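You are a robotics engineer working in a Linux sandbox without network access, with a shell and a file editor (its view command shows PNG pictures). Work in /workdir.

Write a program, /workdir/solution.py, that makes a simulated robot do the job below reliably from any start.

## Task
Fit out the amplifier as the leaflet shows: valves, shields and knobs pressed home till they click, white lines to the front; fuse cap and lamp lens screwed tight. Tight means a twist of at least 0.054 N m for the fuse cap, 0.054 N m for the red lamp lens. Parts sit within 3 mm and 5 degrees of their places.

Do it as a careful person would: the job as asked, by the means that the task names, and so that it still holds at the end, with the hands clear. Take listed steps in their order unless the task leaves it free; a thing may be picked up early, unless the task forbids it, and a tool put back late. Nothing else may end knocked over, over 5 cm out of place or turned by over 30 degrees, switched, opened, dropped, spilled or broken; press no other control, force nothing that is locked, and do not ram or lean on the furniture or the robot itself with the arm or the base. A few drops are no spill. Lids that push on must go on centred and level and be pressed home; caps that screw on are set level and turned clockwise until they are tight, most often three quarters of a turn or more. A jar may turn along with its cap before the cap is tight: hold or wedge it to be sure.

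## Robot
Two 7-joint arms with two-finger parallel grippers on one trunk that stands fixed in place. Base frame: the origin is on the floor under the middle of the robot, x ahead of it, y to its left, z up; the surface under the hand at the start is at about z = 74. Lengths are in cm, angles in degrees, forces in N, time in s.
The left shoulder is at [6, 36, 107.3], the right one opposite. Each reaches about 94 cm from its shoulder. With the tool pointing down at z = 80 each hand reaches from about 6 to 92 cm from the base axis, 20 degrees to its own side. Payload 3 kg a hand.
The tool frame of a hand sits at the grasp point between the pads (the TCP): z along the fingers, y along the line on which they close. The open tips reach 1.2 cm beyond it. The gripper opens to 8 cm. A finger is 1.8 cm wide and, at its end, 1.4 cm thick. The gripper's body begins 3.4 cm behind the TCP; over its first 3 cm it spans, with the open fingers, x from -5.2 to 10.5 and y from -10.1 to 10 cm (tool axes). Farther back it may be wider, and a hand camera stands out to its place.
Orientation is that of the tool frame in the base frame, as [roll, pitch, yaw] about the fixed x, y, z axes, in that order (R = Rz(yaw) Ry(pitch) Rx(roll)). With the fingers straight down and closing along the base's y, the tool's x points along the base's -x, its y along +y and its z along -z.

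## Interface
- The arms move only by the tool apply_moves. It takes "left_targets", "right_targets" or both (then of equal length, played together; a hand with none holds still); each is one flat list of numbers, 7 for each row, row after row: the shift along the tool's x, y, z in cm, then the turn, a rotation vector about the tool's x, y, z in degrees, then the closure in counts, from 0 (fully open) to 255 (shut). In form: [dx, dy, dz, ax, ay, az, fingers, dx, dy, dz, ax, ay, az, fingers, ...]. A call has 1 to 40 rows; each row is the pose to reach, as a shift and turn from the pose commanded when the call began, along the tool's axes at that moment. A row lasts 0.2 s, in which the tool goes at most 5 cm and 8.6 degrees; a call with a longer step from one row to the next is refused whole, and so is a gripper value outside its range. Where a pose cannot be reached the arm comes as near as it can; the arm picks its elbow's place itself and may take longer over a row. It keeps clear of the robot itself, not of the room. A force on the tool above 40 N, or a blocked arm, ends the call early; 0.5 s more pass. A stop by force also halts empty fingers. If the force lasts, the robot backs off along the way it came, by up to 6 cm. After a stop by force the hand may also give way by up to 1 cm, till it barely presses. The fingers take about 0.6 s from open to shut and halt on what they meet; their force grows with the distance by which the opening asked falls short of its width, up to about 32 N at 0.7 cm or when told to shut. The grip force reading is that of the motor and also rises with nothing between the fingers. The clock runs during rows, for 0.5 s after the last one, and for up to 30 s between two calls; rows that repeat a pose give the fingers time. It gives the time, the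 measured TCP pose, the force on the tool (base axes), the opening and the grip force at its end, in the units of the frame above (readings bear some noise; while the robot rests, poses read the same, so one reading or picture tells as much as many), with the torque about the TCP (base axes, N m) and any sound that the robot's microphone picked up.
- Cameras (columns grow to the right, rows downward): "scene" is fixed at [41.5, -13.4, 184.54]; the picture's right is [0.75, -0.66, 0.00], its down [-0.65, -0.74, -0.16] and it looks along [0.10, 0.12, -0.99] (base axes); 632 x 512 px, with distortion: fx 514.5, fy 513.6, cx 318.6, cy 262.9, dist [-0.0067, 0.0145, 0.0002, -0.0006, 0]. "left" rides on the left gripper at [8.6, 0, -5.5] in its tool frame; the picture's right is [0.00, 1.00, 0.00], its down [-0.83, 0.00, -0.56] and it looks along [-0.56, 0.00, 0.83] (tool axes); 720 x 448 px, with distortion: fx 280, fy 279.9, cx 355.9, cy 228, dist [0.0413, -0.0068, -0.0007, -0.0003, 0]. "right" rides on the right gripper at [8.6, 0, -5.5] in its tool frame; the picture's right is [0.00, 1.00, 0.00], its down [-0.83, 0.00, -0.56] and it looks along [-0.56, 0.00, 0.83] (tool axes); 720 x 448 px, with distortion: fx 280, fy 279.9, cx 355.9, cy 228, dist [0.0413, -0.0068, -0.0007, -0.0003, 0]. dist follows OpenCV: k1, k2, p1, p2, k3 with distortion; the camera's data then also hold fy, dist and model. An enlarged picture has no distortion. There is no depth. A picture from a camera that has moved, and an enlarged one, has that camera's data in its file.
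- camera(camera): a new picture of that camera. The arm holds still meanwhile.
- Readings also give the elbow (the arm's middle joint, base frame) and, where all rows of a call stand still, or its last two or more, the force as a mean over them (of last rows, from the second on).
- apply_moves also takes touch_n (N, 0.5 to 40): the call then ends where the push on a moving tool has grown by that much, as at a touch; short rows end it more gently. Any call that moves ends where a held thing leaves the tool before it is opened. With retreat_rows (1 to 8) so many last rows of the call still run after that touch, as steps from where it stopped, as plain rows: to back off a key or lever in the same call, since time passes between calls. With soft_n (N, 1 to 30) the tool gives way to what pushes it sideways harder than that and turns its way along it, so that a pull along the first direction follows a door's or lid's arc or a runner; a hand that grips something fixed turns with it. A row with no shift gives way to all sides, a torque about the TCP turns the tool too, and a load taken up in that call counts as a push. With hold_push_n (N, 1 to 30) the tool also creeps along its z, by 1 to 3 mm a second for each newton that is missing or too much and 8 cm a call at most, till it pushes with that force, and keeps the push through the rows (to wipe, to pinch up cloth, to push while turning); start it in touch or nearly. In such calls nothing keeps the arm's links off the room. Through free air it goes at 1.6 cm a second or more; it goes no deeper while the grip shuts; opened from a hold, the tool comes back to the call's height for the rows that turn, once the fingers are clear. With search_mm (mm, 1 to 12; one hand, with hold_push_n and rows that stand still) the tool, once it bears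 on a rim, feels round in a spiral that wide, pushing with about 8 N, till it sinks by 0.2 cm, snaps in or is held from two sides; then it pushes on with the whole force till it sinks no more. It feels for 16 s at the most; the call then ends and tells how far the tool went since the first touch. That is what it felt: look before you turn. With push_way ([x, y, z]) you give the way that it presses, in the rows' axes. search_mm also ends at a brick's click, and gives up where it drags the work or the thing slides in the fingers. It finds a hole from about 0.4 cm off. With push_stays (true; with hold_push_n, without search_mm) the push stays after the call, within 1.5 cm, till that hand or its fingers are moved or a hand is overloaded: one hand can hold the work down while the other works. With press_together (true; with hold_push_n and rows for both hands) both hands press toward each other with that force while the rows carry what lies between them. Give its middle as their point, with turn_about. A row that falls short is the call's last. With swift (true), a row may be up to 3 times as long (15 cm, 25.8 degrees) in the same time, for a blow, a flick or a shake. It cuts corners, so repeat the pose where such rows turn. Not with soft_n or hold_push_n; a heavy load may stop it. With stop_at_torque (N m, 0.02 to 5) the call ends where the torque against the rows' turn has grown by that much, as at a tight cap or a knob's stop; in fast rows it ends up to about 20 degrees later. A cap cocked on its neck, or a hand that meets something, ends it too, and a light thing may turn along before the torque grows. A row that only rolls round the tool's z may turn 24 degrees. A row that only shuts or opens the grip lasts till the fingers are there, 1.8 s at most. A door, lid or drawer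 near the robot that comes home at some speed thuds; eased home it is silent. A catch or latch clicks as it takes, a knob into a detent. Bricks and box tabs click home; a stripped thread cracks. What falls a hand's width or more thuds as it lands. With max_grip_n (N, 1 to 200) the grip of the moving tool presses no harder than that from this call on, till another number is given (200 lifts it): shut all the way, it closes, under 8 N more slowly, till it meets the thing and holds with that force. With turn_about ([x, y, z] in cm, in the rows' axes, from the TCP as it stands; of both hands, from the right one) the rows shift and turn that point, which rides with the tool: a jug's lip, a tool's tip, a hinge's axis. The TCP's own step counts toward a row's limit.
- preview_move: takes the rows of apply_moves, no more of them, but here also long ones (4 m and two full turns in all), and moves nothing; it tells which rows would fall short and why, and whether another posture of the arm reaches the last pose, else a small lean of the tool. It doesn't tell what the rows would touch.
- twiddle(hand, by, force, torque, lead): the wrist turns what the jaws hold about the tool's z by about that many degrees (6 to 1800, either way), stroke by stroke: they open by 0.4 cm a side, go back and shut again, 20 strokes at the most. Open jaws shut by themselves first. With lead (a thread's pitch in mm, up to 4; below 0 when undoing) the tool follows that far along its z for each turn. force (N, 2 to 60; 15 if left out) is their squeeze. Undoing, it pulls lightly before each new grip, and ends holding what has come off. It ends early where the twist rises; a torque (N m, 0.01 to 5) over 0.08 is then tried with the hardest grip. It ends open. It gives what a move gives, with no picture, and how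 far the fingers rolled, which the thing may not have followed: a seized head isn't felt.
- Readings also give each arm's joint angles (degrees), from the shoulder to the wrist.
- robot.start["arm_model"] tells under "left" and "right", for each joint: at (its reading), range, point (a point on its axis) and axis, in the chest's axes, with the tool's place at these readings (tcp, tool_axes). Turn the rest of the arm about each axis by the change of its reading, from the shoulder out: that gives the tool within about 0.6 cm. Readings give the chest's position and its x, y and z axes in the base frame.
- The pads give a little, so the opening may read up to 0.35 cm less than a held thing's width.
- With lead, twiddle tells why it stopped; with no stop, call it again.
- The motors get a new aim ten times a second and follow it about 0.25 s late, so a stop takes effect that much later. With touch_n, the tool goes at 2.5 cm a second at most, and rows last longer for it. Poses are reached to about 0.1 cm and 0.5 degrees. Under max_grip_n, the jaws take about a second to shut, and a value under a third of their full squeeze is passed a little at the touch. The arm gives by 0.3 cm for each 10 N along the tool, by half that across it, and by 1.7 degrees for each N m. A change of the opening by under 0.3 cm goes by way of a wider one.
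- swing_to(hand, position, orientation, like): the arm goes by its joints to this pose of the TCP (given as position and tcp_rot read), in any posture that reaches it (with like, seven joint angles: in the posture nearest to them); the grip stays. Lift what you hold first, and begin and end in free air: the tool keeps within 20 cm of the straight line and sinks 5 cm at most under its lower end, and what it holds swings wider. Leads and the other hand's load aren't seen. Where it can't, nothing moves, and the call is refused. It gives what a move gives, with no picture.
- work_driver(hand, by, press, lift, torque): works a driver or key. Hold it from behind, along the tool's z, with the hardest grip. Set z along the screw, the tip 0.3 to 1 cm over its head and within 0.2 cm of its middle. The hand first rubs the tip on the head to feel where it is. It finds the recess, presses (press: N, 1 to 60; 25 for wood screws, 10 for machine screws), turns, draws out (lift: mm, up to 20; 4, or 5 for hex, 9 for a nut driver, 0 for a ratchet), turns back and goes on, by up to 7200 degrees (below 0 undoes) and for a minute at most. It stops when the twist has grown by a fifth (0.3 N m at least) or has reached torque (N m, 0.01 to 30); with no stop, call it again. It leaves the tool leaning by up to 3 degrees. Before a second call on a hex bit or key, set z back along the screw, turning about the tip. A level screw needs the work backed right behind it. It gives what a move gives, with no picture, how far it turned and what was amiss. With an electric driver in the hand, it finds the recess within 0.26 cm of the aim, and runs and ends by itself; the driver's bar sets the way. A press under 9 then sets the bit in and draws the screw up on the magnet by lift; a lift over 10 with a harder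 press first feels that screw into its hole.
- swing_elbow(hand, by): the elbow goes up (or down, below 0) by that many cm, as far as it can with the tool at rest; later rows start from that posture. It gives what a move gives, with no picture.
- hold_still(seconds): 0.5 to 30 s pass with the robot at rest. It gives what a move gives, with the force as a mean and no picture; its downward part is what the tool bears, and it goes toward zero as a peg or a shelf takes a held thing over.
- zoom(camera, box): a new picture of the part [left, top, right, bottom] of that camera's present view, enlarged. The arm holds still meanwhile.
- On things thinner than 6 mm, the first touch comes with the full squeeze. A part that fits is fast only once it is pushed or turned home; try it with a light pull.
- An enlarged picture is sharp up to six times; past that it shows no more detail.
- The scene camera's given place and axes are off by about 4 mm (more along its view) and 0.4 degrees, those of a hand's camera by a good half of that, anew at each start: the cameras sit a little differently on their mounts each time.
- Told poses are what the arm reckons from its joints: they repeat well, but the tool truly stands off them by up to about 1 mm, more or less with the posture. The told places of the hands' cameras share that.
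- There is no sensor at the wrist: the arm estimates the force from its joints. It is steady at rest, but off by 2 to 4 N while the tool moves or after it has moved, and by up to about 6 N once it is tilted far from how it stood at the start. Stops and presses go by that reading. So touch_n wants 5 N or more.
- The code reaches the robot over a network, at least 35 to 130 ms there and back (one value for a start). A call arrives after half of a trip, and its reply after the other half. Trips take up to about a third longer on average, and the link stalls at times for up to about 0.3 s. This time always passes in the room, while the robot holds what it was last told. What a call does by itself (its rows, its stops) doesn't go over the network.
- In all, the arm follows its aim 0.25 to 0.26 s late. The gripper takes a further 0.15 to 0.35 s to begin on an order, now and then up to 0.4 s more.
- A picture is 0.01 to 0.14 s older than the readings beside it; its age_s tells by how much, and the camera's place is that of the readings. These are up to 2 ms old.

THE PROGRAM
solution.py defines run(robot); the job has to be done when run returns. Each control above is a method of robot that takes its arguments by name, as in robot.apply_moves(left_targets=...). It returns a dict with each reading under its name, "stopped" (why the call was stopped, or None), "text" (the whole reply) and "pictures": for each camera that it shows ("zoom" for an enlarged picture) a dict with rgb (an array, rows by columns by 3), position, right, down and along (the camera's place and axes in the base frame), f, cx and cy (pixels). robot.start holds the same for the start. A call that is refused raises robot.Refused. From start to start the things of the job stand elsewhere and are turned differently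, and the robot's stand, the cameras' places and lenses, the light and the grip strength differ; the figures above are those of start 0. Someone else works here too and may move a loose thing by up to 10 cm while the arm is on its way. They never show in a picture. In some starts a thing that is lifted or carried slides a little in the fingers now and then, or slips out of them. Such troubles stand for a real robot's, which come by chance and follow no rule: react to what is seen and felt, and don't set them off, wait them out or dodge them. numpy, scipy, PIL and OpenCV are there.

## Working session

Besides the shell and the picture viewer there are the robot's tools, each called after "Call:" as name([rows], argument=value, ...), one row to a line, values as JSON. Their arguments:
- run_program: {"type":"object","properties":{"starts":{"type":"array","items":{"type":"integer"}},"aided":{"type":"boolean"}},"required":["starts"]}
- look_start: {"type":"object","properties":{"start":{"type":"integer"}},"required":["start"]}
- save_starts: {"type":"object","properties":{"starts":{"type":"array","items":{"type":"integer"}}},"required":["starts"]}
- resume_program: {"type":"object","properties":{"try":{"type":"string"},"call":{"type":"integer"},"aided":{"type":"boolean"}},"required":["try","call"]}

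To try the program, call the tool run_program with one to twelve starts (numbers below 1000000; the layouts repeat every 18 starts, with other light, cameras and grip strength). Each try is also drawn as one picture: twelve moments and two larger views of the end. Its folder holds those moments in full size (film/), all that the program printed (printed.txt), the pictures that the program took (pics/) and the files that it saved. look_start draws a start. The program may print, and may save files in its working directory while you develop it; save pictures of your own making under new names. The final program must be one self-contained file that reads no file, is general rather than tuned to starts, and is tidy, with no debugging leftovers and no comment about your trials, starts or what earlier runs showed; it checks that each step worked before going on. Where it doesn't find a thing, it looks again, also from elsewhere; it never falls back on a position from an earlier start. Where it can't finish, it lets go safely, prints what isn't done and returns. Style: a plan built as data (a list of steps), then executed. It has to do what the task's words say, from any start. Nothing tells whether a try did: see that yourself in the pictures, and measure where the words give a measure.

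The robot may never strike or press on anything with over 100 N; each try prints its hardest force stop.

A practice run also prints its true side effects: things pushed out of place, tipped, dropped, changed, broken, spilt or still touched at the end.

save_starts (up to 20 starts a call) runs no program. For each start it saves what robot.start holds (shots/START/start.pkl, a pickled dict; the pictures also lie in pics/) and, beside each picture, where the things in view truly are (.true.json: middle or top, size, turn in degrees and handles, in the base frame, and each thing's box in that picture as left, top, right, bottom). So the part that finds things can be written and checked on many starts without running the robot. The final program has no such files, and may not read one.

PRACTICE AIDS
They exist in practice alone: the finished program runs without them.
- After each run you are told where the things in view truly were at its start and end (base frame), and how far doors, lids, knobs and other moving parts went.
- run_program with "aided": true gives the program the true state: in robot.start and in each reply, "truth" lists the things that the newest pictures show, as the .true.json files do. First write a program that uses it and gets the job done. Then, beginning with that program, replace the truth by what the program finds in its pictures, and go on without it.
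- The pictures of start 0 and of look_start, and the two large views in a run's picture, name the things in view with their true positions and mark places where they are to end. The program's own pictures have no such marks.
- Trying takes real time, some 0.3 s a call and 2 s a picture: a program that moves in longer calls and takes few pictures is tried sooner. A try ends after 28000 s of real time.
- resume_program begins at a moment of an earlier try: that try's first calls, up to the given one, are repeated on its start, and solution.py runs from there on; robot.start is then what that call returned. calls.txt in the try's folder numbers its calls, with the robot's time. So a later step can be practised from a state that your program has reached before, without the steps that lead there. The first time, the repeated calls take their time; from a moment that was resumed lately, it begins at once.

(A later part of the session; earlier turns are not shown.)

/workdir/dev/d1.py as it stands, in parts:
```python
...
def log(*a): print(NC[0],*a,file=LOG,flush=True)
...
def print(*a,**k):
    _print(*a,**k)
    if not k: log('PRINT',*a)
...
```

Call:
run_program(starts=[20,22,23,25,27,28,36,26,29,30,31,32], aided=true)

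```text
start 20: the program did not end by itself; ended at 870 s after 386 calls; force stops 0; side effects: none; picture: runs/024_start20/film.png
truly, at the start (base frame, cm): fuse middle [64.6, 27.6, 75.9], turned -71.0 degrees; small preamp valve middle [68.6, 28.9, 77.7], turned -71.0 degrees; valve shield middle [72.5, -18.7, 76.9], turned -107.0 degrees; small preamp valve middle [75.2, 31.2, 77.7], turned -71.0 degrees; valve shield middle [78.6, -24.0, 76.9], turned -110.0 degrees; small preamp valve middle [81.9, 33.4, 77.7], turned -71.0 degrees; valve shield middle [83.7, -32.4, 76.9], turned -88.0 degrees; black power valve middle [72.2, 36.5, 79.5], turned -71.0 degrees; black power valve middle [78.8, 38.7, 79.5], turned -71.0 degrees; red rectifier valve middle [65.5, 34.2, 78.7], turned -71.0 degrees; cream knob middle [54.2, -17.9, 74.8], turned -114.0 degrees; cream knob middle [55.1, -21.9, 74.8], turned -88.0 degrees; cream knob middle [61.9, -24.9, 74.8], turned -100.0 degrees; cream knob middle [58.6, -17.7, 74.8], turned 82.0 degrees; cream knob middle [67.9, -21.1, 74.8], turned -106.0 degrees; fuse cap middle [48.5, -11.0, 75.0], turned -121.0 degrees
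truly, at the end (base frame, cm): fuse middle [64.6, 27.6, 75.9], turned -71.0 degrees; small preamp valve middle [65.4, 18.0, 82.4], turned -92.0 degrees; valve shield middle [72.5, -18.7, 76.9], turned -107.0 degrees; small preamp valve middle [65.4, 12.6, 82.4], turned -92.0 degrees; valve shield middle [78.6, -24.0, 76.9], turned -110.0 degrees; small preamp valve middle [81.7, 35.9, 76.8], turned -9.0 degrees; valve shield middle [83.7, -32.4, 76.9], turned -88.0 degrees; black power valve middle [72.1, 36.5, 79.5], turned -71.0 degrees; black power valve middle [78.8, 38.7, 79.5], turned -71.0 degrees; red rectifier valve middle [65.5, 34.2, 78.7], turned -71.0 degrees; cream knob middle [54.2, -17.9, 74.8], turned -114.0 degrees; cream knob middle [55.1, -21.9, 74.8], turned -88.0 degrees; cream knob middle [61.9, -24.9, 74.8], turned -100.0 degrees; cream knob middle [58.6, -17.7, 74.8], turned 82.0 degrees; cream knob middle [67.9, -21.1, 74.8], turned -106.0 degrees; fuse cap middle [48.5, -11.0, 75.0], turned -121.0 degrees
Trouble with the preamp valve: dropped.
Trouble with the preamp valve: dropped.
Trouble with the preamp valve: dropped.

start 22: the program did not end by itself; ended at 262 s after 125 calls; force stops 0; side effects: none; picture: runs/024_start22/film.png
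truly, at the start (base frame, cm): fuse middle [58.5, 15.5, 75.9], turned -64.0 degrees; small preamp valve middle [62.3, 17.4, 77.7], turned -64.0 degrees; valve shield middle [75.4, -27.0, 76.9], turned -113.0 degrees; small preamp valve middle [68.6, 20.5, 77.7], turned -64.0 degrees; valve shield middle [73.1, -42.2, 76.9], turned -89.0 degrees; small preamp valve middle [74.8, 23.5, 77.7], turned -64.0 degrees; valve shield middle [80.7, -39.9, 76.9], turned -67.0 degrees; black power valve middle [64.8, 25.3, 79.5], turned -64.0 degrees; black power valve middle [71.1, 28.4, 79.5], turned -64.0 degrees; red rectifier valve middle [58.6, 22.2, 78.7], turned -64.0 degrees; cream knob middle [56.0, -28.4, 74.8], turned -107.0 degrees; cream knob middle [74.6, -36.0, 74.8], turned -99.0 degrees; cream knob middle [52.7, -36.0, 74.8], turned -84.0 degrees; cream knob middle [78.9, -34.1, 74.8], turned -111.0 degrees; cream knob middle [66.4, -38.7, 74.8], turned -83.0 degrees; fuse cap middle [82.8, -44.6, 75.0], turned 24.0 degrees
truly, at the end (base frame, cm): fuse middle [58.5, 15.5, 75.9], turned -64.0 degrees; small preamp valve middle [62.3, 17.4, 77.7], turned -64.0 degrees; valve shield middle [66.0, -9.8, 82.5], turned 44.0 degrees; small preamp valve middle [68.6, 20.5, 77.7], turned -64.0 degrees; valve shield middle [73.1, -42.2, 76.9], turned -89.0 degrees; small preamp valve middle [74.8, 23.5, 77.7], turned -64.0 degrees; valve shield middle [80.7, -39.9, 76.9], turned -67.0 degrees; black power valve middle [64.8, 25.3, 79.5], turned -64.0 degrees; black power valve middle [71.1, 28.4, 79.5], turned -64.0 degrees; red rectifier valve middle [58.6, 22.2, 78.7], turned -64.0 degrees; cream knob middle [56.0, -28.4, 74.8], turned -107.0 degrees; cream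 knob middle [74.6, -36.0, 74.8], turned -99.0 degrees; cream knob middle [52.7, -36.0, 74.8], turned -84.0 degrees; cream knob middle [78.9, -34.1, 74.8], turned -111.0 degrees; cream knob middle [66.4, -38.7, 74.8], turned -83.0 degrees; fuse cap middle [82.8, -44.6, 75.0], turned 24.0 degrees
Trouble with the shield: dropped.

start 23: the simulator could not run this start; take another

start 25: the program did not end by itself; ended at 652 s after 264 calls; force stops 0; side effects: none; picture: runs/024_start25/film.png
truly, at the start (base frame, cm): fuse middle [61.5, 22.4, 75.9], turned -91.0 degrees; small preamp valve middle [65.7, 22.4, 77.7], turned -91.0 degrees; valve shield middle [74.9, -25.0, 76.9], turned -73.0 degrees; small preamp valve middle [72.7, 22.2, 77.7], turned -91.0 degrees; valve shield middle [80.7, -20.0, 76.9], turned -105.0 degrees; small preamp valve middle [79.7, 22.1, 77.7], turned -91.0 degrees; valve shield middle [72.0, -30.1, 76.9], turned -101.0 degrees; black power valve middle [71.7, 28.2, 79.5], turned -91.0 degrees; black power valve middle [78.7, 28.1, 79.5], turned -91.0 degrees; red rectifier valve middle [64.7, 28.4, 78.7], turned -91.0 degrees; cream knob middle [50.1, -11.3, 74.8], turned -121.0 degrees; cream knob middle [54.7, -33.8, 74.8], turned -118.0 degrees; cream knob middle [59.7, -34.3, 74.8], turned -84.0 degrees; cream knob middle [59.7, -24.5, 74.8], turned -144.0 degrees; cream knob middle [67.4, -29.8, 74.8], turned 18.0 degrees; fuse cap middle [83.1, -31.5, 75.0], turned -87.0 degrees
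truly, at the end (base frame, cm): fuse middle [59.0, -10.6, 82.3], turned 20.0 degrees; small preamp valve middle [65.7, 22.4, 77.7], turned -91.0 degrees; valve shield middle [74.9, -25.0, 76.9], turned -73.0 degrees; small preamp valve middle [72.7, 22.2, 77.7], turned -91.0 degrees; valve shield middle [80.7, -20.0, 76.9], turned -105.0 degrees; small preamp valve middle [79.7, 22.1, 77.7], turned -91.0 degrees; valve shield middle [72.0, -30.1, 76.9], turned -101.0 degrees; black power valve middle [71.7, 28.2, 79.5], turned -91.0 degrees; black power valve middle [78.7, 28.1, 79.5], turned -91.0 degrees; red rectifier valve middle [64.7, 28.4, 78.7], turned -91.0 degrees; cream knob middle [50.1, -11.3, 74.8], turned -121.0 degrees; cream knob middle [54.7, -33.8, 74.8], turned -118.0 degrees; cream knob middle [59.7, -34.3, 74.8], turned -84.0 degrees; cream knob middle [59.7, -24.5, 74.8], turned -144.0 degrees; cream knob middle [67.4, -29.8, 74.8], turned 18.0 degrees; fuse cap middle [83.1, -31.5, 75.0], turned -87.0 degrees
Trouble with the fuse: dropped.
Trouble with the fuse: none is seen.
Trouble with the fuse: none is seen.
Trouble with the fuse: none is seen.

start 27: the program ran to its end; ended at 1962 s after 810 calls; force stops 0; side effects: none; picture: runs/024_start27/film.png
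truly, at the start (base frame, cm): fuse middle [57.9, 43.3, 75.9], turned -119.0 degrees; small preamp valve middle [61.6, 41.3, 77.7], turned -119.0 degrees; valve shield middle [77.6, -11.8, 76.9], turned -127.0 degrees; small preamp valve middle [67.7, 37.9, 77.7], turned -119.0 degrees; valve shield middle [77.6, -17.6, 76.9], turned -78.0 degrees; small preamp valve middle [73.9, 34.6, 77.7], turned -119.0 degrees; valve shield middle [78.1, -29.8, 76.9], turned -97.0 degrees; black power valve middle [69.5, 43.8, 79.5], turned -119.0 degrees; black power valve middle [75.7, 40.4, 79.5], turned -119.0 degrees; red rectifier valve middle [63.4, 47.1, 78.7], turned -119.0 degrees; cream knob middle [47.2, -8.7, 74.8], turned -77.0 degrees; cream knob middle [56.0, -14.7, 74.8], turned -118.0 degrees; cream knob middle [71.5, -21.7, 74.8], turned -54.0 degrees; cream knob middle [69.6, -11.2, 74.8], turned -149.0 degrees; cream knob middle [65.3, -25.0, 74.8], turned -119.0 degrees; fuse cap middle [47.2, -1.4, 75.0], turned 68.0 degrees
truly, at the end (base frame, cm): fuse middle [59.1, -5.2, 81.2], turned 70.0 degrees; small preamp valve middle [65.7, 33.9, 75.0], turned -88.0 degrees; valve shield middle [77.6, -11.8, 76.9], turned -127.0 degrees; small preamp valve middle [69.3, 29.6, 75.0], turned -143.0 degrees; valve shield middle [77.6, -17.6, 76.9], turned -78.0 degrees; small preamp valve middle [65.4, 23.0, 82.3], turned -90.0 degrees; valve shield middle [78.1, -29.8, 76.9], turned -97.0 degrees; black power valve middle [69.5, 43.8, 79.5], turned -118.0 degrees; black power valve middle [75.7, 40.4, 79.5], turned -118.0 degrees; red rectifier valve middle [63.4, 47.1, 78.7], turned -119.0 degrees; cream knob middle [59.1, 23.0, 80.7], turned -88.0 degrees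; cream knob middle [56.0, -14.7, 74.8], turned -118.0 degrees; cream knob middle [71.5, -21.7, 74.8], turned -54.0 degrees; cream knob middle [69.6, -11.2, 74.8], turned -149.0 degrees; cream knob middle [65.3, -25.0, 74.8], turned -119.0 degrees; fuse cap middle [47.2, -1.4, 75.0], turned 68.0 degrees
Trouble with the preamp valve: dropped.
Trouble with the preamp valve: the fingers did not close on it.
Trouble with the fuse: dropped.
Trouble with the knob: dropped.
Trouble with the lamp lens: dropped.
All parts are fitted.

start 28: the program ran to its end; ended at 2392 s after 1009 calls; force stops 0; side effects: none; picture: runs/024_start28/film.png
truly, at the start (base frame, cm): fuse middle [67.6, 27.6, 75.9], turned -79.0 degrees; small preamp valve middle [71.7, 28.4, 77.7], turned -79.0 degrees; valve shield middle [77.9, -19.3, 76.9], turned -111.0 degrees; small preamp valve middle [78.6, 29.7, 77.7], turned -79.0 degrees; valve shield middle [75.3, -28.9, 76.9], turned -70.0 degrees; small preamp valve middle [85.5, 30.9, 77.7], turned -79.0 degrees; valve shield middle [82.3, -29.5, 76.9], turned -104.0 degrees; black power valve middle [76.3, 35.3, 79.5], turned -79.0 degrees; black power valve middle [83.2, 36.6, 79.5], turned -79.0 degrees; red rectifier valve middle [69.4, 34.1, 78.7], turned -79.0 degrees; cream knob middle [60.1, -20.9, 74.8], turned -92.0 degrees; cream knob middle [62.1, -27.3, 74.8], turned -74.0 degrees; cream knob middle [69.2, -33.4, 74.8], turned -121.0 degrees; cream knob middle [67.6, -17.2, 74.8], turned -67.0 degrees; cream knob middle [70.4, -24.9, 74.8], turned -119.0 degrees; fuse cap middle [84.2, -35.1, 75.0], turned 160.0 degrees
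truly, at the end (base frame, cm): fuse middle [67.6, 27.6, 75.9], turned -79.0 degrees; small preamp valve middle [67.5, 22.7, 75.0], turned -110.0 degrees; valve shield middle [77.9, -19.3, 76.9], turned -111.0 degrees; small preamp valve middle [70.4, 12.6, 82.3], turned -89.0 degrees; valve shield middle [58.6, 14.7, 75.5], turned -140.0 degrees; small preamp valve middle [85.5, 30.9, 77.7], turned -79.0 degrees; valve shield middle [70.4, 7.2, 82.7], turned -79.0 degrees; black power valve middle [76.3, 35.3, 79.5], turned -79.0 degrees; black power valve middle [83.2, 36.6, 79.5], turned -79.0 degrees; red rectifier valve middle [70.4, -10.1, 84.0], turned -90.0 degrees; cream knob middle [60.1, -20.9, 74.8], turned -92.0 degrees; cream knob middle [62.1, -27.3, 74.8], turned -74.0 degrees; cream knob middle [69.2, -33.4, 74.8], turned -121.0 degrees; cream knob middle [67.6, -17.2, 74.8], turned -67.0 degrees; cream knob middle [70.4, -24.9, 74.8], turned -119.0 degrees; fuse cap middle [64.1, -10.2, 82.2], turned 12.0 degrees
Trouble with the preamp valve: dropped.
Trouble with the rectifier: dropped.
Trouble with the rectifier: the left hand was held up (stopped in row 28 (left hand): the arm was blocked; the commanded pose is now the measured one).
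Trouble with the shield: dropped.
Trouble with the shield: it is not where it was seen.
Trouble with the fuse cap: dropped.
All parts are fitted.

start 36: the program ran to its end; ended at 3254 s after 1501 calls; force stops 0; side effects: none; picture: runs/024_start36/film.png
truly, at the start (base frame, cm): fuse middle [56.8, 22.5, 75.9], turned -63.0 degrees; small preamp valve middle [60.6, 24.4, 77.7], turned -63.0 degrees; valve shield middle [82.2, -23.2, 76.9], turned -94.0 degrees; small preamp valve middle [66.8, 27.6, 77.7], turned -63.0 degrees; valve shield middle [72.0, -21.9, 76.9], turned -81.0 degrees; small preamp valve middle [73.1, 30.8, 77.7], turned -63.0 degrees; valve shield middle [74.5, -28.1, 76.9], turned -112.0 degrees; black power valve middle [63.0, 32.4, 79.5], turned -63.0 degrees; black power valve middle [69.3, 35.6, 79.5], turned -63.0 degrees; red rectifier valve middle [56.8, 29.2, 78.7], turned -63.0 degrees; cream knob middle [61.3, -21.5, 74.8], turned -93.0 degrees; cream knob middle [45.7, -24.4, 74.8], turned 25.0 degrees; cream knob middle [51.8, -25.1, 74.8], turned -71.0 degrees; cream knob middle [60.0, -26.5, 74.8], turned -57.0 degrees; cream knob middle [65.3, -21.7, 74.8], turned -58.0 degrees; fuse cap middle [92.6, -26.7, 75.0], turned -88.0 degrees
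truly, at the end (base frame, cm): small preamp valve middle [65.4, 13.0, 82.4], turned -92.0 degrees; valve shield middle [65.4, 2.2, 82.7], turned -99.0 degrees; small preamp valve middle [62.0, 9.6, 80.6], turned 99.0 degrees; valve shield middle [64.5, 7.8, 83.3], turned -148.0 degrees; small preamp valve middle [65.4, 2.2, 82.4], turned -90.0 degrees; valve shield middle [65.4, 13.0, 82.7], turned -107.0 degrees; black power valve middle [65.5, -3.7, 84.8], turned -90.0 degrees; black power valve middle [65.4, -9.4, 84.8], turned -90.0 degrees; red rectifier valve middle [65.4, -15.1, 84.0], turned -90.0 degrees; cream knob middle [61.3, -21.5, 74.8], turned -93.0 degrees; cream knob middle [45.7, -24.4, 74.8], turned 25.0 degrees; cream knob middle [51.8, -25.1, 74.8], turned -71.0 degrees; cream knob middle [60.0, -26.5, 74.8], turned -57.0 degrees; cream knob middle [65.3, -21.7, 74.8], turned -58.0 degrees; fuse cap middle [59.1, -15.2, 82.2], turned -115.0 degrees; red lamp lens middle [78.2, -12.0, 75.0], turned -75.0 degrees
Trouble with the preamp valve: the fingers did not close on it.
Trouble with the preamp valve: the left hand was held up (stopped in row 19 (left hand): the arm was blocked (forearm on something outside); the commanded pose is now the measured one).
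Trouble with the preamp valve: the left hand was held up (stopped in row 5 (left hand): the arm was blocked (forearm on something outside); the commanded pose is now the measured one).
Trouble with the preamp valve: the left hand was held up (stopped in row 5 (left hand): the arm was blocked (forearm on something outside); the commanded pose is now the measured one).
Trouble with the shield: the hand met something on its way down.
Trouble with the shield: the left hand was held up (stopped in row 4 (left hand): the arm was blocked (forearm on something outside); the commanded pose is now the measured one).
Trouble with the shield: the left hand was held up (stopped in row 5 (left hand): the arm was blocked (forearm on something outside); the commanded pose is now the measured one).
Trouble with the shield: the left hand was held up (stopped in row 4 (left hand): the arm was blocked (forearm on something outside); the commanded pose is now the measured one).
Trouble with the shield: the left hand was held up (stopped in row 4 (left hand): the arm was blocked (forearm on something outside); the commanded pose is now the measured one).
Trouble with the shield: the left hand was held up (stopped in row 5 (left hand): the arm was blocked (forearm on something outside); the commanded pose is now the measured one).
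Trouble with the shield: the left hand was held up (stopped in row 5 (left hand): the arm was blocked (forearm on something outside); the commanded pose is now the measured one).
GAVE UP the shield could not be fitted
Trouble with the lamp lens: it is not where it was seen.
Trouble with the lamp lens: it is not where it was seen.
Trouble with the lamp lens: it is not where it was seen.
Trouble with the lamp lens: it is not where it was seen.
Trouble with the lamp lens: it is not where it was seen.
CRASH SystemError('watchdog')

start 26: the program ran to its end; ended at 2554 s after 1373 calls; force stops 0; side effects: none; picture: runs/024_start26/film.png
truly, at the start (base frame, cm): fuse middle [62.8, 35.0, 75.9], turned -91.0 degrees; small preamp valve middle [67.0, 34.9, 77.7], turned -91.0 degrees; valve shield middle [79.2, -15.0, 76.9], turned -59.0 degrees; small preamp valve middle [74.0, 34.8, 77.7], turned -91.0 degrees; valve shield middle [88.7, -20.2, 76.9], turned -114.0 degrees; small preamp valve middle [81.0, 34.7, 77.7], turned -91.0 degrees; valve shield middle [79.1, -30.7, 76.9], turned -86.0 degrees; black power valve middle [72.9, 40.8, 79.5], turned -91.0 degrees; black power valve middle [79.9, 40.7, 79.5], turned -91.0 degrees; red rectifier valve middle [65.9, 40.9, 78.7], turned -91.0 degrees; cream knob middle [69.3, -12.4, 74.8], turned -67.0 degrees; cream knob middle [50.0, -12.7, 74.8], turned 121.0 degrees; cream knob middle [57.6, -25.2, 74.8], turned -80.0 degrees; cream knob middle [60.1, -14.3, 74.8], turned -97.0 degrees; cream knob middle [79.2, -23.2, 74.8], turned 108.0 degrees; fuse cap middle [88.2, -27.1, 75.0], turned -54.0 degrees
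truly, at the end (base frame, cm): fuse middle [59.1, -5.2, 81.2], turned 69.0 degrees; small preamp valve middle [65.4, 23.0, 82.4], turned -90.0 degrees; valve shield middle [65.4, 23.0, 82.7], turned -9.0 degrees; small preamp valve middle [65.4, 17.6, 82.4], turned -89.0 degrees; valve shield middle [65.4, 12.2, 82.7], turned -53.0 degrees; small preamp valve middle [65.4, 12.2, 82.4], turned -89.0 degrees; valve shield middle [65.4, 17.6, 82.7], turned -41.0 degrees; black power valve middle [65.4, 6.3, 84.8], turned -90.0 degrees; black power valve middle [65.5, 0.6, 84.8], turned -91.0 degrees; red rectifier valve middle [65.5, -5.1, 84.0], turned -90.0 degrees; cream knob middle [59.1, 8.9, 80.7], turned -90.0 degrees; cream knob middle [59.1, 23.0, 80.7], turned -90.0 degrees; cream knob middle [59.1, 13.6, 80.7], turned -91.0 degrees; cream knob middle [59.1, 4.2, 80.7], turned -90.0 degrees; cream knob middle [59.1, 18.3, 80.7], turned -89.0 degrees; fuse cap middle [59.1, -5.2, 82.2], turned 2.0 degrees
All parts are fitted.

start 29: the program ran to its end; ended at 3112 s after 1501 calls; force stops 0; side effects: none; picture: runs/024_start29/film.png
truly, at the start (base frame, cm): fuse middle [53.4, 32.2, 75.9], turned -121.0 degrees; small preamp valve middle [57.0, 30.0, 77.7], turned -121.0 degrees; valve shield middle [87.3, -18.3, 76.9], turned -106.0 degrees; small preamp valve middle [63.0, 26.5, 77.7], turned -121.0 degrees; valve shield middle [89.9, -25.8, 76.9], turned -95.0 degrees; small preamp valve middle [69.1, 22.9, 77.7], turned -121.0 degrees; valve shield middle [73.2, -36.8, 76.9], turned -102.0 degrees; black power valve middle [65.1, 32.2, 79.5], turned -121.0 degrees; black power valve middle [71.1, 28.6, 79.5],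 turned -121.0 degrees; red rectifier valve middle [59.1, 35.8, 78.7], turned -121.0 degrees; cream knob middle [60.6, -24.8, 74.8], turned -96.0 degrees; cream knob middle [53.5, -20.7, 74.8], turned -61.0 degrees; cream knob middle [58.3, -29.4, 74.8], turned -126.0 degrees; cream knob middle [76.5, -20.6, 74.8], turned -81.0 degrees; cream knob middle [71.2, -21.1, 74.8], turned -96.0 degrees; fuse cap middle [91.9, -18.6, 75.0], turned 103.0 degrees
truly, at the end (base frame, cm): fuse middle [59.1, -15.2, 81.2], turned -51.0 degrees; small preamp valve middle [65.4, 13.0, 82.4], turned -90.0 degrees; valve shield middle [65.4, 7.6, 82.7], turned -21.0 degrees; small preamp valve middle [65.4, 7.6, 82.3], turned -89.0 degrees; valve shield middle [65.4, 2.2, 82.7], turned -5.0 degrees; small preamp valve middle [65.4, 2.2, 82.4], turned -90.0 degrees; valve shield middle [65.4, 13.0, 82.7], turned 119.0 degrees; black power valve middle [65.4, -3.7, 84.8], turned -90.0 degrees; black power valve middle [65.4, -9.4, 84.8], turned -90.0 degrees; red rectifier valve middle [65.4, -15.1, 84.0], turned -90.0 degrees; cream knob middle [60.6, -24.8, 74.8], turned -96.0 degrees; cream knob middle [53.5, -20.7, 74.8], turned -61.0 degrees; cream knob middle [58.3, -29.4, 74.8], turned -126.0 degrees; cream knob middle [76.5, -20.6, 74.8], turned -81.0 degrees; cream knob middle [71.2, -21.1, 74.8], turned -96.0 degrees; fuse cap middle [91.9, -18.6, 75.0], turned 103.0 degrees
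Trouble with the fuse cap: it is not where it was seen.
Trouble with the fuse cap: it is not where it was seen.
Trouble with the fuse cap: it is not where it was seen.
Trouble with the fuse cap: it is not where it was seen.
Trouble with the fuse cap: it is not where it was seen.
Trouble with the fuse cap: it is not where it was seen.
Trouble with the fuse cap: it is not where it was seen.
GAVE UP the fuse cap could not be fitted
CRASH SystemError('watchdog')

start 30: the program ran to its end; ended at 2669 s after 1501 calls; force stops 0; side effects: amp lens is still touched; picture: runs/024_start30/film.png
truly, at the start (base frame, cm): fuse middle [51.0, 39.4, 75.9], turned -98.0 degrees; small preamp valve middle [55.2, 38.9, 77.7], turned -98.0 degrees; valve shield middle [69.7, -18.3, 76.9], turned -63.0 degrees; small preamp valve middle [62.1, 38.0, 77.7], turned -98.0 degrees; valve shield middle [88.6, -19.5, 76.9], turned -119.0 degrees; small preamp valve middle [69.1, 37.0, 77.7], turned -98.0 degrees; valve shield middle [88.7, -26.2, 76.9], turned -67.0 degrees; black power valve middle [61.7, 44.1, 79.5], turned -98.0 degrees; black power valve middle [68.7, 43.1, 79.5], turned -98.0 degrees; red rectifier valve middle [54.8, 45.0, 78.7], turned -98.0 degrees; cream knob middle [52.7, -6.0, 74.8], turned -21.0 degrees; cream knob middle [55.3, -21.0, 74.8], turned -93.0 degrees; cream knob middle [57.2, -25.3, 74.8], turned -120.0 degrees; cream knob middle [50.9, -13.3, 74.8], turned -105.0 degrees; cream knob middle [62.9, -18.4, 74.8], turned -74.0 degrees; fuse cap middle [52.0, -0.1, 75.0], turned -69.0 degrees
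truly, at the end (base frame, cm): fuse middle [59.1, -5.2, 81.2], turned 105.0 degrees; small preamp valve middle [65.4, 23.0, 82.4], turned -91.0 degrees; valve shield middle [65.4, 23.0, 82.7], turned 17.0 degrees; small preamp valve middle [65.4, 17.6, 82.4], turned -89.0 degrees; valve shield middle [65.4, 12.2, 82.7], turned -63.0 degrees; small preamp valve middle [65.4, 12.2, 82.4], turned -90.0 degrees; valve shield middle [65.4, 17.6, 82.7], turned -21.0 degrees; black power valve middle [65.5, 6.3, 84.8], turned -90.0 degrees; black power valve middle [65.6, 0.6, 84.8], turned -91.0 degrees; red rectifier valve middle [65.5, -5.1, 84.0], turned -89.0 degrees; cream knob middle [52.7, -6.0, 74.8], turned -21.0 degrees; cream knob middle [55.3, -21.0, 74.8], turned -93.0 degrees; cream knob middle [57.2, -25.3, 74.8], turned -120.0 degrees; cream knob middle [50.9, -13.3, 74.8], turned -105.0 degrees; cream knob middle [62.9, -18.4, 74.8], turned -74.0 degrees; fuse cap middle [59.1, -5.2, 82.2], turned -36.0 degrees
Trouble with the fuse cap: the fingers did not close on it.
CRASH SystemError('watchdog')

start 31: the program ran to its end; ended at 3455 s after 1501 calls; force stops 0; side effects: amp lens is still touched; picture: runs/024_start31/film.png
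truly, at the start (base frame, cm): fuse middle [57.9, 17.0, 75.9], turned -82.0 degrees; small preamp valve middle [62.1, 17.6, 77.7], turned -82.0 degrees; valve shield middle [71.5, -29.9, 76.9], turned -76.0 degrees; small preamp valve middle [69.0, 18.6, 77.7], turned -82.0 degrees; valve shield middle [81.2, -31.5, 76.9], turned -125.0 degrees; small preamp valve middle [75.9, 19.6, 77.7], turned -82.0 degrees; valve shield middle [78.1, -37.3, 76.9], turned -63.0 degrees; black power valve middle [67.0, 24.4, 79.5], turned -82.0 degrees; black power valve middle [73.9, 25.4, 79.5], turned -82.0 degrees; red rectifier valve middle [60.0, 23.4, 78.7], turned -82.0 degrees; cream knob middle [54.5, -27.8, 74.8], turned -116.0 degrees; cream knob middle [58.9, -38.3, 74.8], turned -77.0 degrees; cream knob middle [57.9, -34.1, 74.8], turned 89.0 degrees; cream knob middle [75.8, -31.3, 74.8], turned -87.0 degrees; cream knob middle [59.6, -28.1, 74.8], turned -104.0 degrees; fuse cap middle [44.7, -18.9, 75.0], turned 39.0 degrees
truly, at the end (base frame, cm): fuse middle [44.0, -0.9, 75.6], turned -45.0 degrees; small preamp valve middle [65.4, 8.0, 82.3], turned -91.0 degrees; valve shield middle [65.4, -2.8, 82.7], turned -66.0 degrees; small preamp valve middle [65.4, 2.6, 82.4], turned -90.0 degrees; valve shield middle [65.4, 2.6, 82.7], turned -117.0 degrees; small preamp valve middle [65.4, -2.8, 82.3], turned -90.0 degrees; valve shield middle [78.1, -37.3, 76.9], turned -63.0 degrees; black power valve middle [65.5, -8.7, 84.8], turned -90.0 degrees; black power valve middle [74.0, 25.3, 79.5], turned -82.0 degrees; red rectifier valve middle [65.5, -20.1, 84.0], turned -90.0 degrees; cream knob middle [54.5, -27.8, 74.8], turned -116.0 degrees; cream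 knob middle [58.9, -38.3, 74.8], turned -77.0 degrees; cream knob middle [57.9, -34.1, 74.8], turned 89.0 degrees; cream knob middle [75.8, -31.3, 74.8], turned -87.0 degrees; cream knob middle [59.6, -28.1, 74.8], turned -104.0 degrees; fuse cap middle [59.1, -20.2, 82.2], turned 51.0 degrees
e left hand was held up (stopped in row 5 (left hand): the arm was blocked (forearm on something outside); the commanded pose is now the measured one).
GAVE UP the shield could not be fitted
Trouble with the shield: the left hand was held up (stopped in row 4 (left hand): the arm was blocked; the commanded pose is now the measured one).
Trouble with the shield: the left hand was held up (stopped in row 5 (left hand): the arm was blocked; the commanded pose is now the measured one).
Trouble with the shield: none is seen.
Trouble with the power valve: the left hand was held up (stopped in row 5 (left hand): the arm was blocked; the commanded pose is now the measured one).
Trouble with the power valve: none is seen.
Trouble with the power valve: none is seen.
Trouble with the power valve: none is seen.
Trouble with the power valve: none is seen.
Trouble with the power valve: none is seen.
Trouble with the power valve: none is seen.
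GAVE UP the power valve could not be fitted
Trouble with the fuse: the left hand was held up (stopped in row 17 (left hand): the arm was blocked (forearm on something outside); the commanded pose is now the measured one).
Trouble with the fuse: the left hand was held up (stopped in row 4 (left hand): the arm was blocked (forearm on something outside); the commanded pose is now the measured one).
Trouble with the fuse: the left hand was held up (stopped in row 5 (left hand): the arm was blocked (forearm on something outside); the commanded pose is now the measured one).
Trouble with the fuse: the left hand was held up (stopped in row 5 (left hand): the arm was blocked (forearm on something outside); the commanded pose is now the measured one).
Trouble with the fuse: the left hand was held up (stopped in row 5 (left hand): the arm was blocked (forearm on something outside); the commanded pose is now the measured one).
Trouble with the fuse: the left hand was held up (stopped in row 5 (left hand): the arm was blocked (forearm on something outside); the commanded pose is now the measured one).
Trouble with the fuse: the left hand was held up (stopped in row 5 (left hand): the arm was blocked; the commanded pose is now the measured one).
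GAVE UP the fuse could not be fitted
Trouble with the fuse cap: the left hand was held up (stopped in row 4 (left hand): the arm was blocked (forearm on something outside); the commanded pose is now the measured one).
Trouble with the fuse cap: it is not where it was seen.
CRASH SystemError('watchdog')

start 32: the program ran to its end; ended at 2672 s after 1501 calls; force stops 0; side effects: amp lens is still touched; pressed on wallx+ with the arm or base; picture: runs/024_start32/film.png
truly, at the start (base frame, cm): fuse middle [53.3, 22.5, 75.9], turned -55.0 degrees; small preamp valve middle [56.7, 24.9, 77.7], turned -55.0 degrees; valve shield middle [75.7, -22.0, 76.9], turned -76.0 degrees; small preamp valve middle [62.5, 29.0, 77.7], turned -55.0 degrees; valve shield middle [65.7, -35.8, 76.9], turned -62.0 degrees; small preamp valve middle [68.2, 33.0, 77.7], turned -55.0 degrees; valve shield middle [72.1, -32.2, 76.9], turned -72.0 degrees; black power valve middle [58.0, 33.2, 79.5], turned -55.0 degrees; black power valve middle [63.8, 37.2, 79.5], turned -55.0 degrees; red rectifier valve middle [52.3, 29.2, 78.7], turned -55.0 degrees; cream knob middle [57.5, -22.3, 74.8], turned -93.0 degrees; cream knob middle [52.8, -30.2, 74.8], turned -102.0 degrees; cream knob middle [59.5, -28.8, 74.8], turned 134.0 degrees; cream knob middle [69.8, -25.0, 74.8], turned -71.0 degrees; cream knob middle [64.9, -29.9, 74.8], turned -166.0 degrees; fuse cap middle [89.2, -20.7, 75.0], turned 159.0 degrees
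truly, at the end (base frame, cm): fuse middle [53.3, 22.5, 75.9], turned -55.0 degrees; small preamp valve middle [65.4, 13.0, 82.3], turned -91.0 degrees; valve shield middle [65.4, 13.0, 82.7], turned 15.0 degrees; valve shield middle [65.4, 2.2, 82.7], turned 14.0 degrees; valve shield middle [65.4, 7.6, 82.7], turned -12.0 degrees; black power valve middle [65.5, -3.7, 84.8], turned -90.0 degrees; black power valve middle [65.5, -9.4, 84.8], turned -91.0 degrees; red rectifier valve middle [65.5, -15.1, 84.0], turned -88.0 degrees; cream knob middle [57.5, -22.3, 74.8], turned -93.0 degrees; cream knob middle [52.8, -30.2, 74.8], turned -102.0 degrees; cream knob middle [59.5, -28.8, 74.8], turned 134.0 degrees; cream knob middle [69.8, -25.0, 74.8], turned -71.0 degrees; cream knob middle [64.9, -29.9, 74.8], turned -166.0 degrees; fuse cap middle [59.1, -15.2, 82.2], turned -177.0 degrees; red lamp lens middle [59.1, -10.5, 81.0], turned 144.0 degrees; amplifier chassis middle [66.0, -1.0, 80.0], turned -90.0 degrees
Looking again: the sockets or the fingers are not seen clearly.
Trouble with the fuse: the left hand was held up (stopped in row 20 (left hand): the arm was blocked (forearm on something outside); the commanded pose is now the measured one).
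Trouble with the fuse: the left hand was held up (stopped in row 5 (left hand): the arm was blocked (forearm on something outside); the commanded pose is now the measured one).
Trouble with the fuse: the left hand was held up (stopped in row 4 (left hand): the arm was blocked (forearm on something outside); the commanded pose is now the measured one).
Trouble with the fuse: the left hand was held up (stopped in row 5 (left hand): the arm was blocked (forearm on something outside); the commanded pose is now the measured one).
Trouble with the fuse: the left hand was held up (stopped in row 5 (left hand): the arm was blocked (forearm on something outside); the commanded pose is now the measured one).
Trouble with the fuse: the left hand was held up (stopped in row 4 (left hand): the arm was blocked (forearm on something outside); the commanded pose is now the measured one).
Trouble with the fuse: the left hand was held up (stopped in row 4 (left hand): the arm was blocked (forearm on something outside); the commanded pose is now the measured one).
GAVE UP the fuse could not be fitted
Trouble with the fuse cap: the left hand was held up (stopped in row 5 (left hand): the arm was blocked (forearm on something outside); the commanded pose is now the measured one).
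Trouble with the fuse cap: the left hand was held up (stopped in row 5 (left hand): the arm was blocked (forearm on something outside); the commanded pose is now the measured one).
Trouble with the fuse cap: the left hand was held up (stopped in row 4 (left hand): the arm was blocked (forearm on something outside); the commanded pose is now the measured one).
Trouble with the fuse cap: the left hand was held up (stopped in row 4 (left hand): the arm was blocked (forearm on something outside); the commanded pose is now the measured one).
CRASH SystemError('watchdog')
```

```bash
cd /workdir; for s in 20 22 25; do echo == $s; ls runs/024_start$s | tr '\n' ' '; tail -n 4 runs/024_start$s/log.txt | cut -c1-220; tail -n 2 runs/024_start$s/calls.txt | cut -c1-200; tail -n 3 runs/024_start$s/printed.txt | cut -c1-200; done; tail -qn1 /tmp/c*.txt | tr '\n' ' '; grep -l "Trouble\|Not done\|Error" /tmp/c*.txt; ps aux | grep -c mockc
```

```text
== 20
calls.txt film film.png log.txt pics printed.txt solution.py 335   STRAIGHT left [-11. -37.  19. 156.  13.  60.  -3.] [  5. -35.   4. 157.   3.  58.   6.] 1s
355   STRAIGHT right [ 26. -36. -17. 156. -12.  59.  18.] [-13. -38.  21. 156.  15.  60.  -4.] 2s
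374   AGAIN 82 [Frame(origin=array([66.05,  4.04, 74.1 ]), yaw=np.float64(-0.10138167920261108)), Frame(origin=array([66.  ,  3.99, 73.98]), yaw=np.float64(0.24363260330972095))] Frame(origin=array([68.49, 28.91, 74.  ])
386   EXAMINE 87 preamp[81.74 33.43 77.75] turn 19 tilt 0 => 1.29 preamp[81.74 35.91 76.91] turn 258 tilt 91 [([81.7, 35.9, 76.8], 81, 91)]
385 869.7 s hold_still
386 870.0 s zoom
Trouble with the preamp valve: dropped.
Trouble with the preamp valve: dropped.
Trouble with the preamp valve: dropped.
== 22
calls.txt film film.png log.txt pics printed.txt solution.py 66 FETCH shield right m2.2 [ 75.35 -27.05  74.  ] turn 0 yaw -45>215 lean -10 roll 0 open 3.8 tilt 0>0 -> [70.36  8.06 79.87] t=124
82   gap 2.9 26.8 [ 3. 48.  3. 82.  6. 56. 47.]
87   DROP [66.13 -8.45 91.13]
87 PRINT Trouble with the shield: dropped.
124 262.2 s hold_still
125 262.3 s camera
Trouble with the shield: dropped.
== 25
calls.txt film film.png log.txt pics printed.txt solution.py 223   EXAMINE 71 fuse[ 59.19 -10.76  81.28] turn 0 tilt 0 => 0.76 fuse[ 59.01 -10.62  82.25] turn 0 tilt 0 [([59.0, -10.6, 82.3], 110, 0)]
226   STRAIGHT right [-34. -45.  41. 155.  30.  66. -17.] [  5. -35.   3. 157.   2.  58.   7.] 2s
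238   EXAMINE 76 fuse[59.09 12.97 81.28] turn 0 tilt 0 => 0.27 fuse[56.44 14.27 79.98] turn 74 tilt 90 []
251   EXAMINE 81 fuse[59.17  3.63 81.28] turn 0 tilt 0 => 0.60 fuse[61.33  3.63 80.15] turn 90 tilt 84 []
263 651.2 s hold_still
264 651.5 s zoom
Trouble with the fuse: none is seen.
Trouble with the fuse: none is seen.
Trouble with the fuse: none is seen.
0 clock 1380 1 clock 1348 10 clock 1339 11 clock 1381 12 clock 1300 13 clock 1414 14 clock 1312 15 clock 1325 16 clock 1332 17 clock 1298 3 clock 1285 4 clock 1299 5 clock 1322 7 clock 1307 8 clock 1397 9 clock 1349 6
```

```bash
cd /workdir; free -m; cat /sys/fs/cgroup/memory.max /sys/fs/cgroup/memory.peak /sys/fs/cgroup/memory.events 2>/dev/null | tr '\n' ' '; dmesg 2>/dev/null | grep -i "oom\|kill" | tail -5; ps aux --sort=-rss | head -6 | cut -c1-160; ls -l --time-style=full-iso runs/024_start*/log.txt | awk '{print $7,$9}' | cut -c1-8,19-; tail -n2 /tmp/c{2,6}.txt; ls /tmp/d*.txt | wc -l
```

```text
               total        used        free      shared  buff/cache   available
Mem:            3984         630        3037          13         547        3354
Swap:              0           0           0
USER       PID %CPU %MEM    VSZ   RSS TTY      STAT START   TIME COMMAND
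root         1  0.5  0.3  66424 13980 ?        S<Ll Dec23   4:46 /process_api --firecracker-init --addr 0.0.0.0:2024 --max-ws-buffer-size 32768 --block-local-co
agent    31236  0.0  0.1   7112  4240 ?        R    01:18   0:00 ps aux --sort=-rss
agent    31049  0.0  0.1   5260  4188 ?        S    01:15   0:00 sh -c timeout 600 python3 dev/mockc.py $0 .2 1$0 > /tmp/d$0.txt 2>&1 8
00:42:21 runs/024_start20/log.txt
00:23:56 runs/024_start22/log.txt
00:33:39 runs/024_start23/log.txt
00:36:27 runs/024_start25/log.txt
01:07:12 runs/024_start26/log.txt
00:54:38 runs/024_start27/log.txt
01:00:20 runs/024_start28/log.txt
01:12:55 runs/024_start29/log.txt
01:08:12 runs/024_start30/log.txt
01:15:25 runs/024_start31/log.txt
01:09:04 runs/024_start32/log.txt
01:13:58 runs/024_start36/log.txt
==> /tmp/c2.txt <==

==> /tmp/c6.txt <==
9
```

```bash
cd /workdir; pkill -f xargs; pkill -f mockc; cat > dev/lg.sh <<'E'
#!/bin/bash
# lg.sh RUN_START from to [width]: log lines by call number
awk -v a=$2 -v b=$3 '$1+0>=a && $1+0<=b' /workdir/runs/${1/_/_start}/log.txt | sed -E 's/np.float64\((-?[0-9]+\.[0-9]{0,2})[0-9]*\)/\1/g; s/Frame\(origin=array//g; s/([0-9]\.[0-9]{2})[0-9]+/\1/g; s/ +/ /g; s/; the commanded pose is now the measured one//' | cut -c1-${4:-190}
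E
chmod +x dev/lg.sh; for s in 36 31 32 28; do n=$(grep -m1 "blocked" runs/024_start$s/log.txt | cut -d' ' -f1); echo == $s $n; dev/lg.sh 024_$s $((n-14)) $((n+3)) | grep -v PRINT; done
```

```text
== 36 407
403 push False 0.63[1 -1 4] 0.57[1 -0 6] 0.52[0 -1 8] 0.41[0 0 10] 0.38[-0 0 11] 0.22[0 0 10] 0.02[3 -1 10] 0.01[2 -0 14] 0.01[1 0 16] -0.00[1 1 20] end -0.00
407 ! ['the left forearm leant on something, up to 39 N', 'stopped in row 19 (left hand): the arm was blocked (forearm on something outside)']
408 ! ['the left forearm leant on something, up to 59 N', 'hardest press of base, trunk or arm so far: 59 N', 'stopped in row 4 (left hand): the arm was blocked (forearm on something outside
408 FETCH preamp valve right m2.3 [65.41 2.19 79.73] turn -165 yaw 150>-45 lean 0 roll 0 open 3.0 tilt 0>0 -> [65.5 2.1 79.78] t=949
409 ! ['the left forearm leant on something, up to 29 N', 'hardest press of base, trunk or arm so far: 59 N', 'stopped in row 5 (left hand): the arm was blocked (forearm on something outside
410 ! ['the left forearm leant on something, up to 43 N', 'hardest press of base, trunk or arm so far: 59 N', 'stopped in row 4 (left hand): the arm was blocked']
410 FETCH preamp valve right m2.3 [65.41 2.19 79.73] turn -165 yaw 150>-45 lean 0 roll 0 open 3.0 tilt 0>0 -> [65.5 2.1 79.78] t=956
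== 31 220
210 ! ['heard: snap']
212 push True 0.54[-1 2 5] 0.44[-2 2 8] 0.40[-2 2 9] 0.36[-2 3 11] 0.13[-2 3 8] -0.01[-2 4 10]* -0.02[-3 5 13] -0.02[-4 5 15] end -0.02
219 TURN 0.41 True [([65.4, -2.8, 82.3], 0, 0)]
219 FETCH shield right m2.3 [ 71.45 -29.9 74. ] turn 0 yaw 25>5 lean 0 roll 0 open 3.8 tilt 0>0 -> [65.37 8.05 79.87] t=425
220 ! ['the left forearm leant on something, up to 14 N', 'stopped in row 20 (left hand): the arm was blocked']
221 ! ['the left forearm leant on something, up to 33 N', 'stopped in row 4 (left hand): the arm was blocked (forearm on something outside)']
221 FETCH shield right m2.3 [ 71.45 -29.9 74. ] turn 0 yaw 25>5 lean 0 roll 0 open 3.8 tilt 0>0 -> [65.37 8.05 79.87] t=446
222 ! ['the left forearm leant on something, up to 31 N', 'stopped in row 6 (left hand): the arm was blocked']
== 32 524
512 ! ['heard: snap']
514 push True 1.38[1 -0 4] 1.26[1 0 5] 1.21[0 0 5] 1.00[0 0 5] 0.96[-1 1 7] 0.93[-1 0 9] 0.90[-2 0 10] 0.86[-1 1 11] 0.82[-2 1 13] 0.78[-1 2 14] 0.75[-1 1 16] 0.40[-1 0 15]* 0.40[-2 3 17] 0.
519 STRAIGHT left [-26. -42. 33. 156. 24. 63. -12.] [-25. -41. 32. 156. 24. 62. -11.] 1s
523 TURN 1.16 True [([65.4, -15.1, 84.0], 2, 0)]
523 FETCH fuse left m1.7 [53.16 22.48 74.3 ] turn 35 yaw 5>40 lean 0 roll 0 open 1.5 tilt 0>0 -> [ 59.02 -15.2 80.23] t=996
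524 ! ['the left forearm leant on something, up to 198 N', 'hardest press of base, trunk or arm so far: 184 N', 'stopped in row 20 (left hand): the arm was blocked (forearm on something outs
525 ! ['the left forearm leant on something, up to 33 N', 'hardest press of base, trunk or arm so far: 184 N', 'stopped in row 5 (left hand): the arm was blocked (forearm on something outsid
525 FETCH fuse left m1.7 [53.16 22.48 74.3 ] turn 35 yaw 5>40 lean 0 roll 0 open 1.5 tilt 0>0 -> [ 59.02 -15.2 80.23] t=1006
526 ! ['the left forearm leant on something, up to 53 N', 'hardest press of base, trunk or arm so far: 184 N', 'stopped in row 5 (left hand): the arm was blocked (forearm on something outsid
527 ! ['the left forearm leant on something, up to 18 N', 'hardest press of base, trunk or arm so far: 184 N', 'stopped in row 5 (left hand): the arm was blocked (forearm on something outsid
527 FETCH fuse left m1.7 [53.16 22.48 74.3 ] turn 35 yaw 5>40 lean 0 roll 0 open 1.5 tilt 0>0 -> [ 59.02 -15.2 80.23] t=1013
== 28 374
370 push False 1.07[-0 -1 5] 1.00[0 -0 7] 1.00[0 -0 8] 0.96[-0 -0 11] 0.95[-1 0 13] 0.94[-2 1 15] 0.67[-1 1 15] 0.64[-0 1 14] 0.60[-1 2 18] 0.56[-1 2 20] 0.49[-2 3 22] 0.44[-2 2 24] 0.42[-3 
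374 ! ['the left forearm leant on something, up to 51 N', 'hardest press of base, trunk or arm so far: 48 N', 'stopped in row 28 (left hand): the arm was blocked']
375 ! ['the left forearm leant on something, up to 10 N', 'hardest press of base, trunk or arm so far: 48 N', 'stopped in row 6 (left hand): the arm was blocked (forearm on something outside
375 FETCH rectifier right m2.3 [ 70.41 -10.13 79.73] turn 105 yaw 105>0 lean 0 roll 0 open 3.9 tilt 0>0 -> [ 70.44 -10.09 79.72] t=938
376 ! ['the left forearm leant on something, up to 7 N', 'hardest press of base, trunk or arm so far: 48 N']
377 ! ['hardest press of base, trunk or arm so far: 48 N']
```

```bash
cd /workdir; ls runs/024_start32/ runs/024_start32/film runs/024_start32/pics | head -40 | tr '\n' ' '; cat /tmp/d*.txt | grep -v "mock drop\|slip" | head -30
```

```text
runs/024_start32/: calls.txt film film.png log.txt out.pkl pics printed.txt solution.py  runs/024_start32/film: 00_0s.png 01_48s.png 02_134s.png 03_245s.png 04_379s.png 05_625s.png 06_964s.png 07_1192s.png 08_1472s.png 09_1733s.png 10_2361s.png 11_2672s.png  runs/024_start32/pics: 000_left.json 000_left.png 000_right.json 000_right.png 000_scene.json 000_scene.png 005_right.json 005_right.png 009_right.json 009_right.png 012_right.json 012_right.png 017_right.json 017_right.png 021_right.json Trouble with the lamp lens: none can be reached.
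Trouble with the lamp lens: none can be reached.
Trouble with the lamp lens: none can be reached.
Trouble with the lamp lens: none can be reached.
Trouble with the lamp lens: none can be reached.
Trouble with the lamp lens: none can be reached.
Stopped: the lamp lens could not be fitted.
Not done: lamp lens, knob, knob, knob, knob, knob
0 clock 2036
Trouble with the fuse cap: none can be reached.
Trouble with the fuse cap: none can be reached.
Trouble with the fuse cap: none can be reached.
Stopped: the fuse cap could not be fitted.
Not done: fuse cap, lamp lens, knob, knob, knob, knob, knob
1 clock 2120
All parts are fitted.
2 clock 3296
Trouble with the shield: the right hand has no free way.
Trouble with the shield: the right hand has no free way.
Trouble with the shield: the right hand has no free way.
Trouble with the shield: the right hand has no free way.
Trouble with the shield: the right hand has no free way.
Trouble with the shield: the right hand has no free way.
Stopped: the shield could not be fitted.
Not done: shield, shield, power valve, power valve, rectifier, fuse, fuse cap, lamp lens, knob, knob, knob, knob, knob
3 clock 305
All parts are fitted.
4 clock 1915
All parts are fitted.
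5 clock 2107
```

```bash
cd /workdir; python3 - <<'E'
import cv2,numpy as np
a=[cv2.imread(f) for f in ('runs/024_start32/film/07_1192s.png','runs/024_start32/film/08_1472s.png')]
print(a[0].shape); cv2.imwrite('v/a.png',np.hstack(a))
E
sed -n '518,526p' runs/024_start32/calls.txt; grep -h "STRAIGHT left" runs/024_start{32,31,36,26}/log.txt | sed 's/ \+/ /g; s/\.//g' | head -40; grep -h "joints" runs/024_start32/log.txt | sed 's/ \+/ /g; s/\.//g' | head -12
```

```text
(400, 640, 3)
518 985.5 s apply_moves
519 986.5 s swing_to
520 987.5 s apply_moves
521 994.2 s apply_moves
522 995.5 s hold_still
523 995.8 s zoom
524 1004.2 s apply_moves
525 1006.1 s apply_moves
526 1011.2 s apply_moves
245 STRAIGHT left [ 27 -37 -19 157 -13 59 19] [-25 -41 32 156 23 62 -11] 3s
417 STRAIGHT left [-27 -42 34 156 25 64 -12] [-25 -41 32 156 23 63 -11] 1s
423 STRAIGHT left [-24 -41 31 156 23 62 -10] [-25 -41 32 156 23 62 -11] 1s
469 STRAIGHT left [-24 -40 32 156 23 63 -10] [-24 -41 32 156 23 63 -11] 1s
475 STRAIGHT left [-23 -41 30 156 22 62 -10] [-24 -41 32 156 23 62 -10] 1s
519 STRAIGHT left [-26 -42 33 156 24 63 -12] [-25 -41 32 156 24 62 -11] 1s
312 STRAIGHT left [ 25 -36 -16 157 -11 59 17] [-28 -42 34 156 25 63 -13] 3s
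377 STRAIGHT left [-28 -42 35 156 26 63 -13] [-28 -42 35 156 26 63 -13] 1s
382 STRAIGHT left [-28 -42 35 156 26 64 -13] [-28 -42 35 156 26 64 -13] 1s
387 STRAIGHT left [-30 -43 36 156 27 64 -14] [-28 -42 35 156 25 64 -13] 1s
398 STRAIGHT left [-10 -36 18 157 12 59 -2] [-28 -42 35 156 25 64 -12] 2s
507 STRAIGHT left [-26 -41 33 156 24 62 -12] [-27 -42 34 156 25 63 -12] 1s
513 STRAIGHT left [-25 -41 32 156 24 62 -11] [-28 -42 34 156 25 63 -13] 1s
535 STRAIGHT left [-32 -44 38 155 28 65 -15] [-30 -43 37 156 27 64 -14] 1s
561 STRAIGHT left [-30 -43 37 156 27 64 -14] [-29 -42 35 156 26 64 -13] 1s
566 STRAIGHT left [-29 -42 36 156 26 64 -13] [-28 -42 35 156 25 64 -13] 1s
571 STRAIGHT left [-30 -43 36 155 27 64 -14] [-28 -42 35 156 26 64 -13] 1s
586 STRAIGHT left [-39 -48 44 155 34 68 -20] [-28 -42 35 156 25 64 -12] 1s
610 STRAIGHT left [-28 -42 35 156 25 63 -12] [-28 -42 34 156 25 63 -12] 1s
615 STRAIGHT left [-28 -42 35 156 26 64 -13] [-28 -42 35 156 26 64 -13] 1s
620 STRAIGHT left [-30 -43 36 155 26 64 -14] [-28 -42 35 156 26 64 -13] 1s
631 STRAIGHT left [-10 -37 18 157 12 60 -1] [-28 -42 34 156 25 63 -13] 2s
691 STRAIGHT left [-28 -42 34 156 25 63 -12] [-28 -42 34 156 25 63 -12] 1s
696 STRAIGHT left [-29 -43 36 156 27 63 -14] [-28 -42 35 156 25 63 -13] 1s
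701 STRAIGHT left [-28 -42 35 156 26 64 -13] [-28 -42 35 156 26 63 -13] 1s
837 STRAIGHT left [ 24 -36 -16 157 -11 59 17] [-28 -42 35 156 25 63 -12] 3s
862 STRAIGHT left [-28 -42 35 156 26 64 -13] [-28 -42 35 156 26 64 -13] 1s
867 STRAIGHT left [-28 -42 34 156 25 63 -12] [-28 -42 34 156 25 63 -12] 1s
872 STRAIGHT left [-30 -43 36 155 26 64 -14] [-28 -42 35 156 25 63 -13] 1s
883 STRAIGHT left [-10 -36 17 157 12 59 -1] [-28 -42 35 156 25 63 -13] 2s
925 STRAIGHT left [-28 -42 35 155 25 64 -12] [-28 -42 35 156 25 63 -12] 1s
930 STRAIGHT left [-28 -42 35 155 25 64 -13] [-28 -42 35 156 26 64 -13] 1s
935 STRAIGHT left [-30 -43 36 156 26 64 -14] [-28 -42 35 156 26 64 -13] 1s
946 STRAIGHT left [-10 -37 18 156 12 60 -1] [-28 -42 34 156 26 63 -12] 2s
965 STRAIGHT left [-28 -42 34 155 25 63 -12] [-27 -42 34 156 25 63 -12] 1s
976 STRAIGHT left [-36 -46 42 155 31 66 -18] [-28 -42 35 156 26 63 -13] 1s
981 STRAIGHT left [-30 -43 36 156 27 64 -14] [-28 -42 35 156 25 64 -12] 1s
226 STRAIGHT left [-31 -44 38 155 28 64 -15] [ 5 -35 3 157 2 58 7] 2s
284 STRAIGHT left [-40 -48 45 155 35 68 -21] [ 5 -35 3 157 2 58 7] 2s
300 STRAIGHT left [-28 -42 35 156 25 63 -14] [ 5 -35 3 157 2 58 7] 2s
127 joints [ 4 33 19 108 -15 42 -55]
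171 joints [ 15 38 14 98 -23 52 -52]
217 joints [ 22 44 12 85 -15 61 -21]
263 joints [ 16 50 32 77 -27 50 -3]
304 joints [ 15 48 30 77 -25 62 -11]
349 joints [ 6 44 35 87 -28 57 -26]
390 joints [ 2 49 43 84 -36 61 52]
443 joints [ 11 55 40 72 -36 66 19]
494 joints [ 13 59 42 71 -38 54 -9]
569 joints [-14 26 31 137 -11 -0 -22]
734 joints [ 13 27 7 124 -90 10 -79]
```

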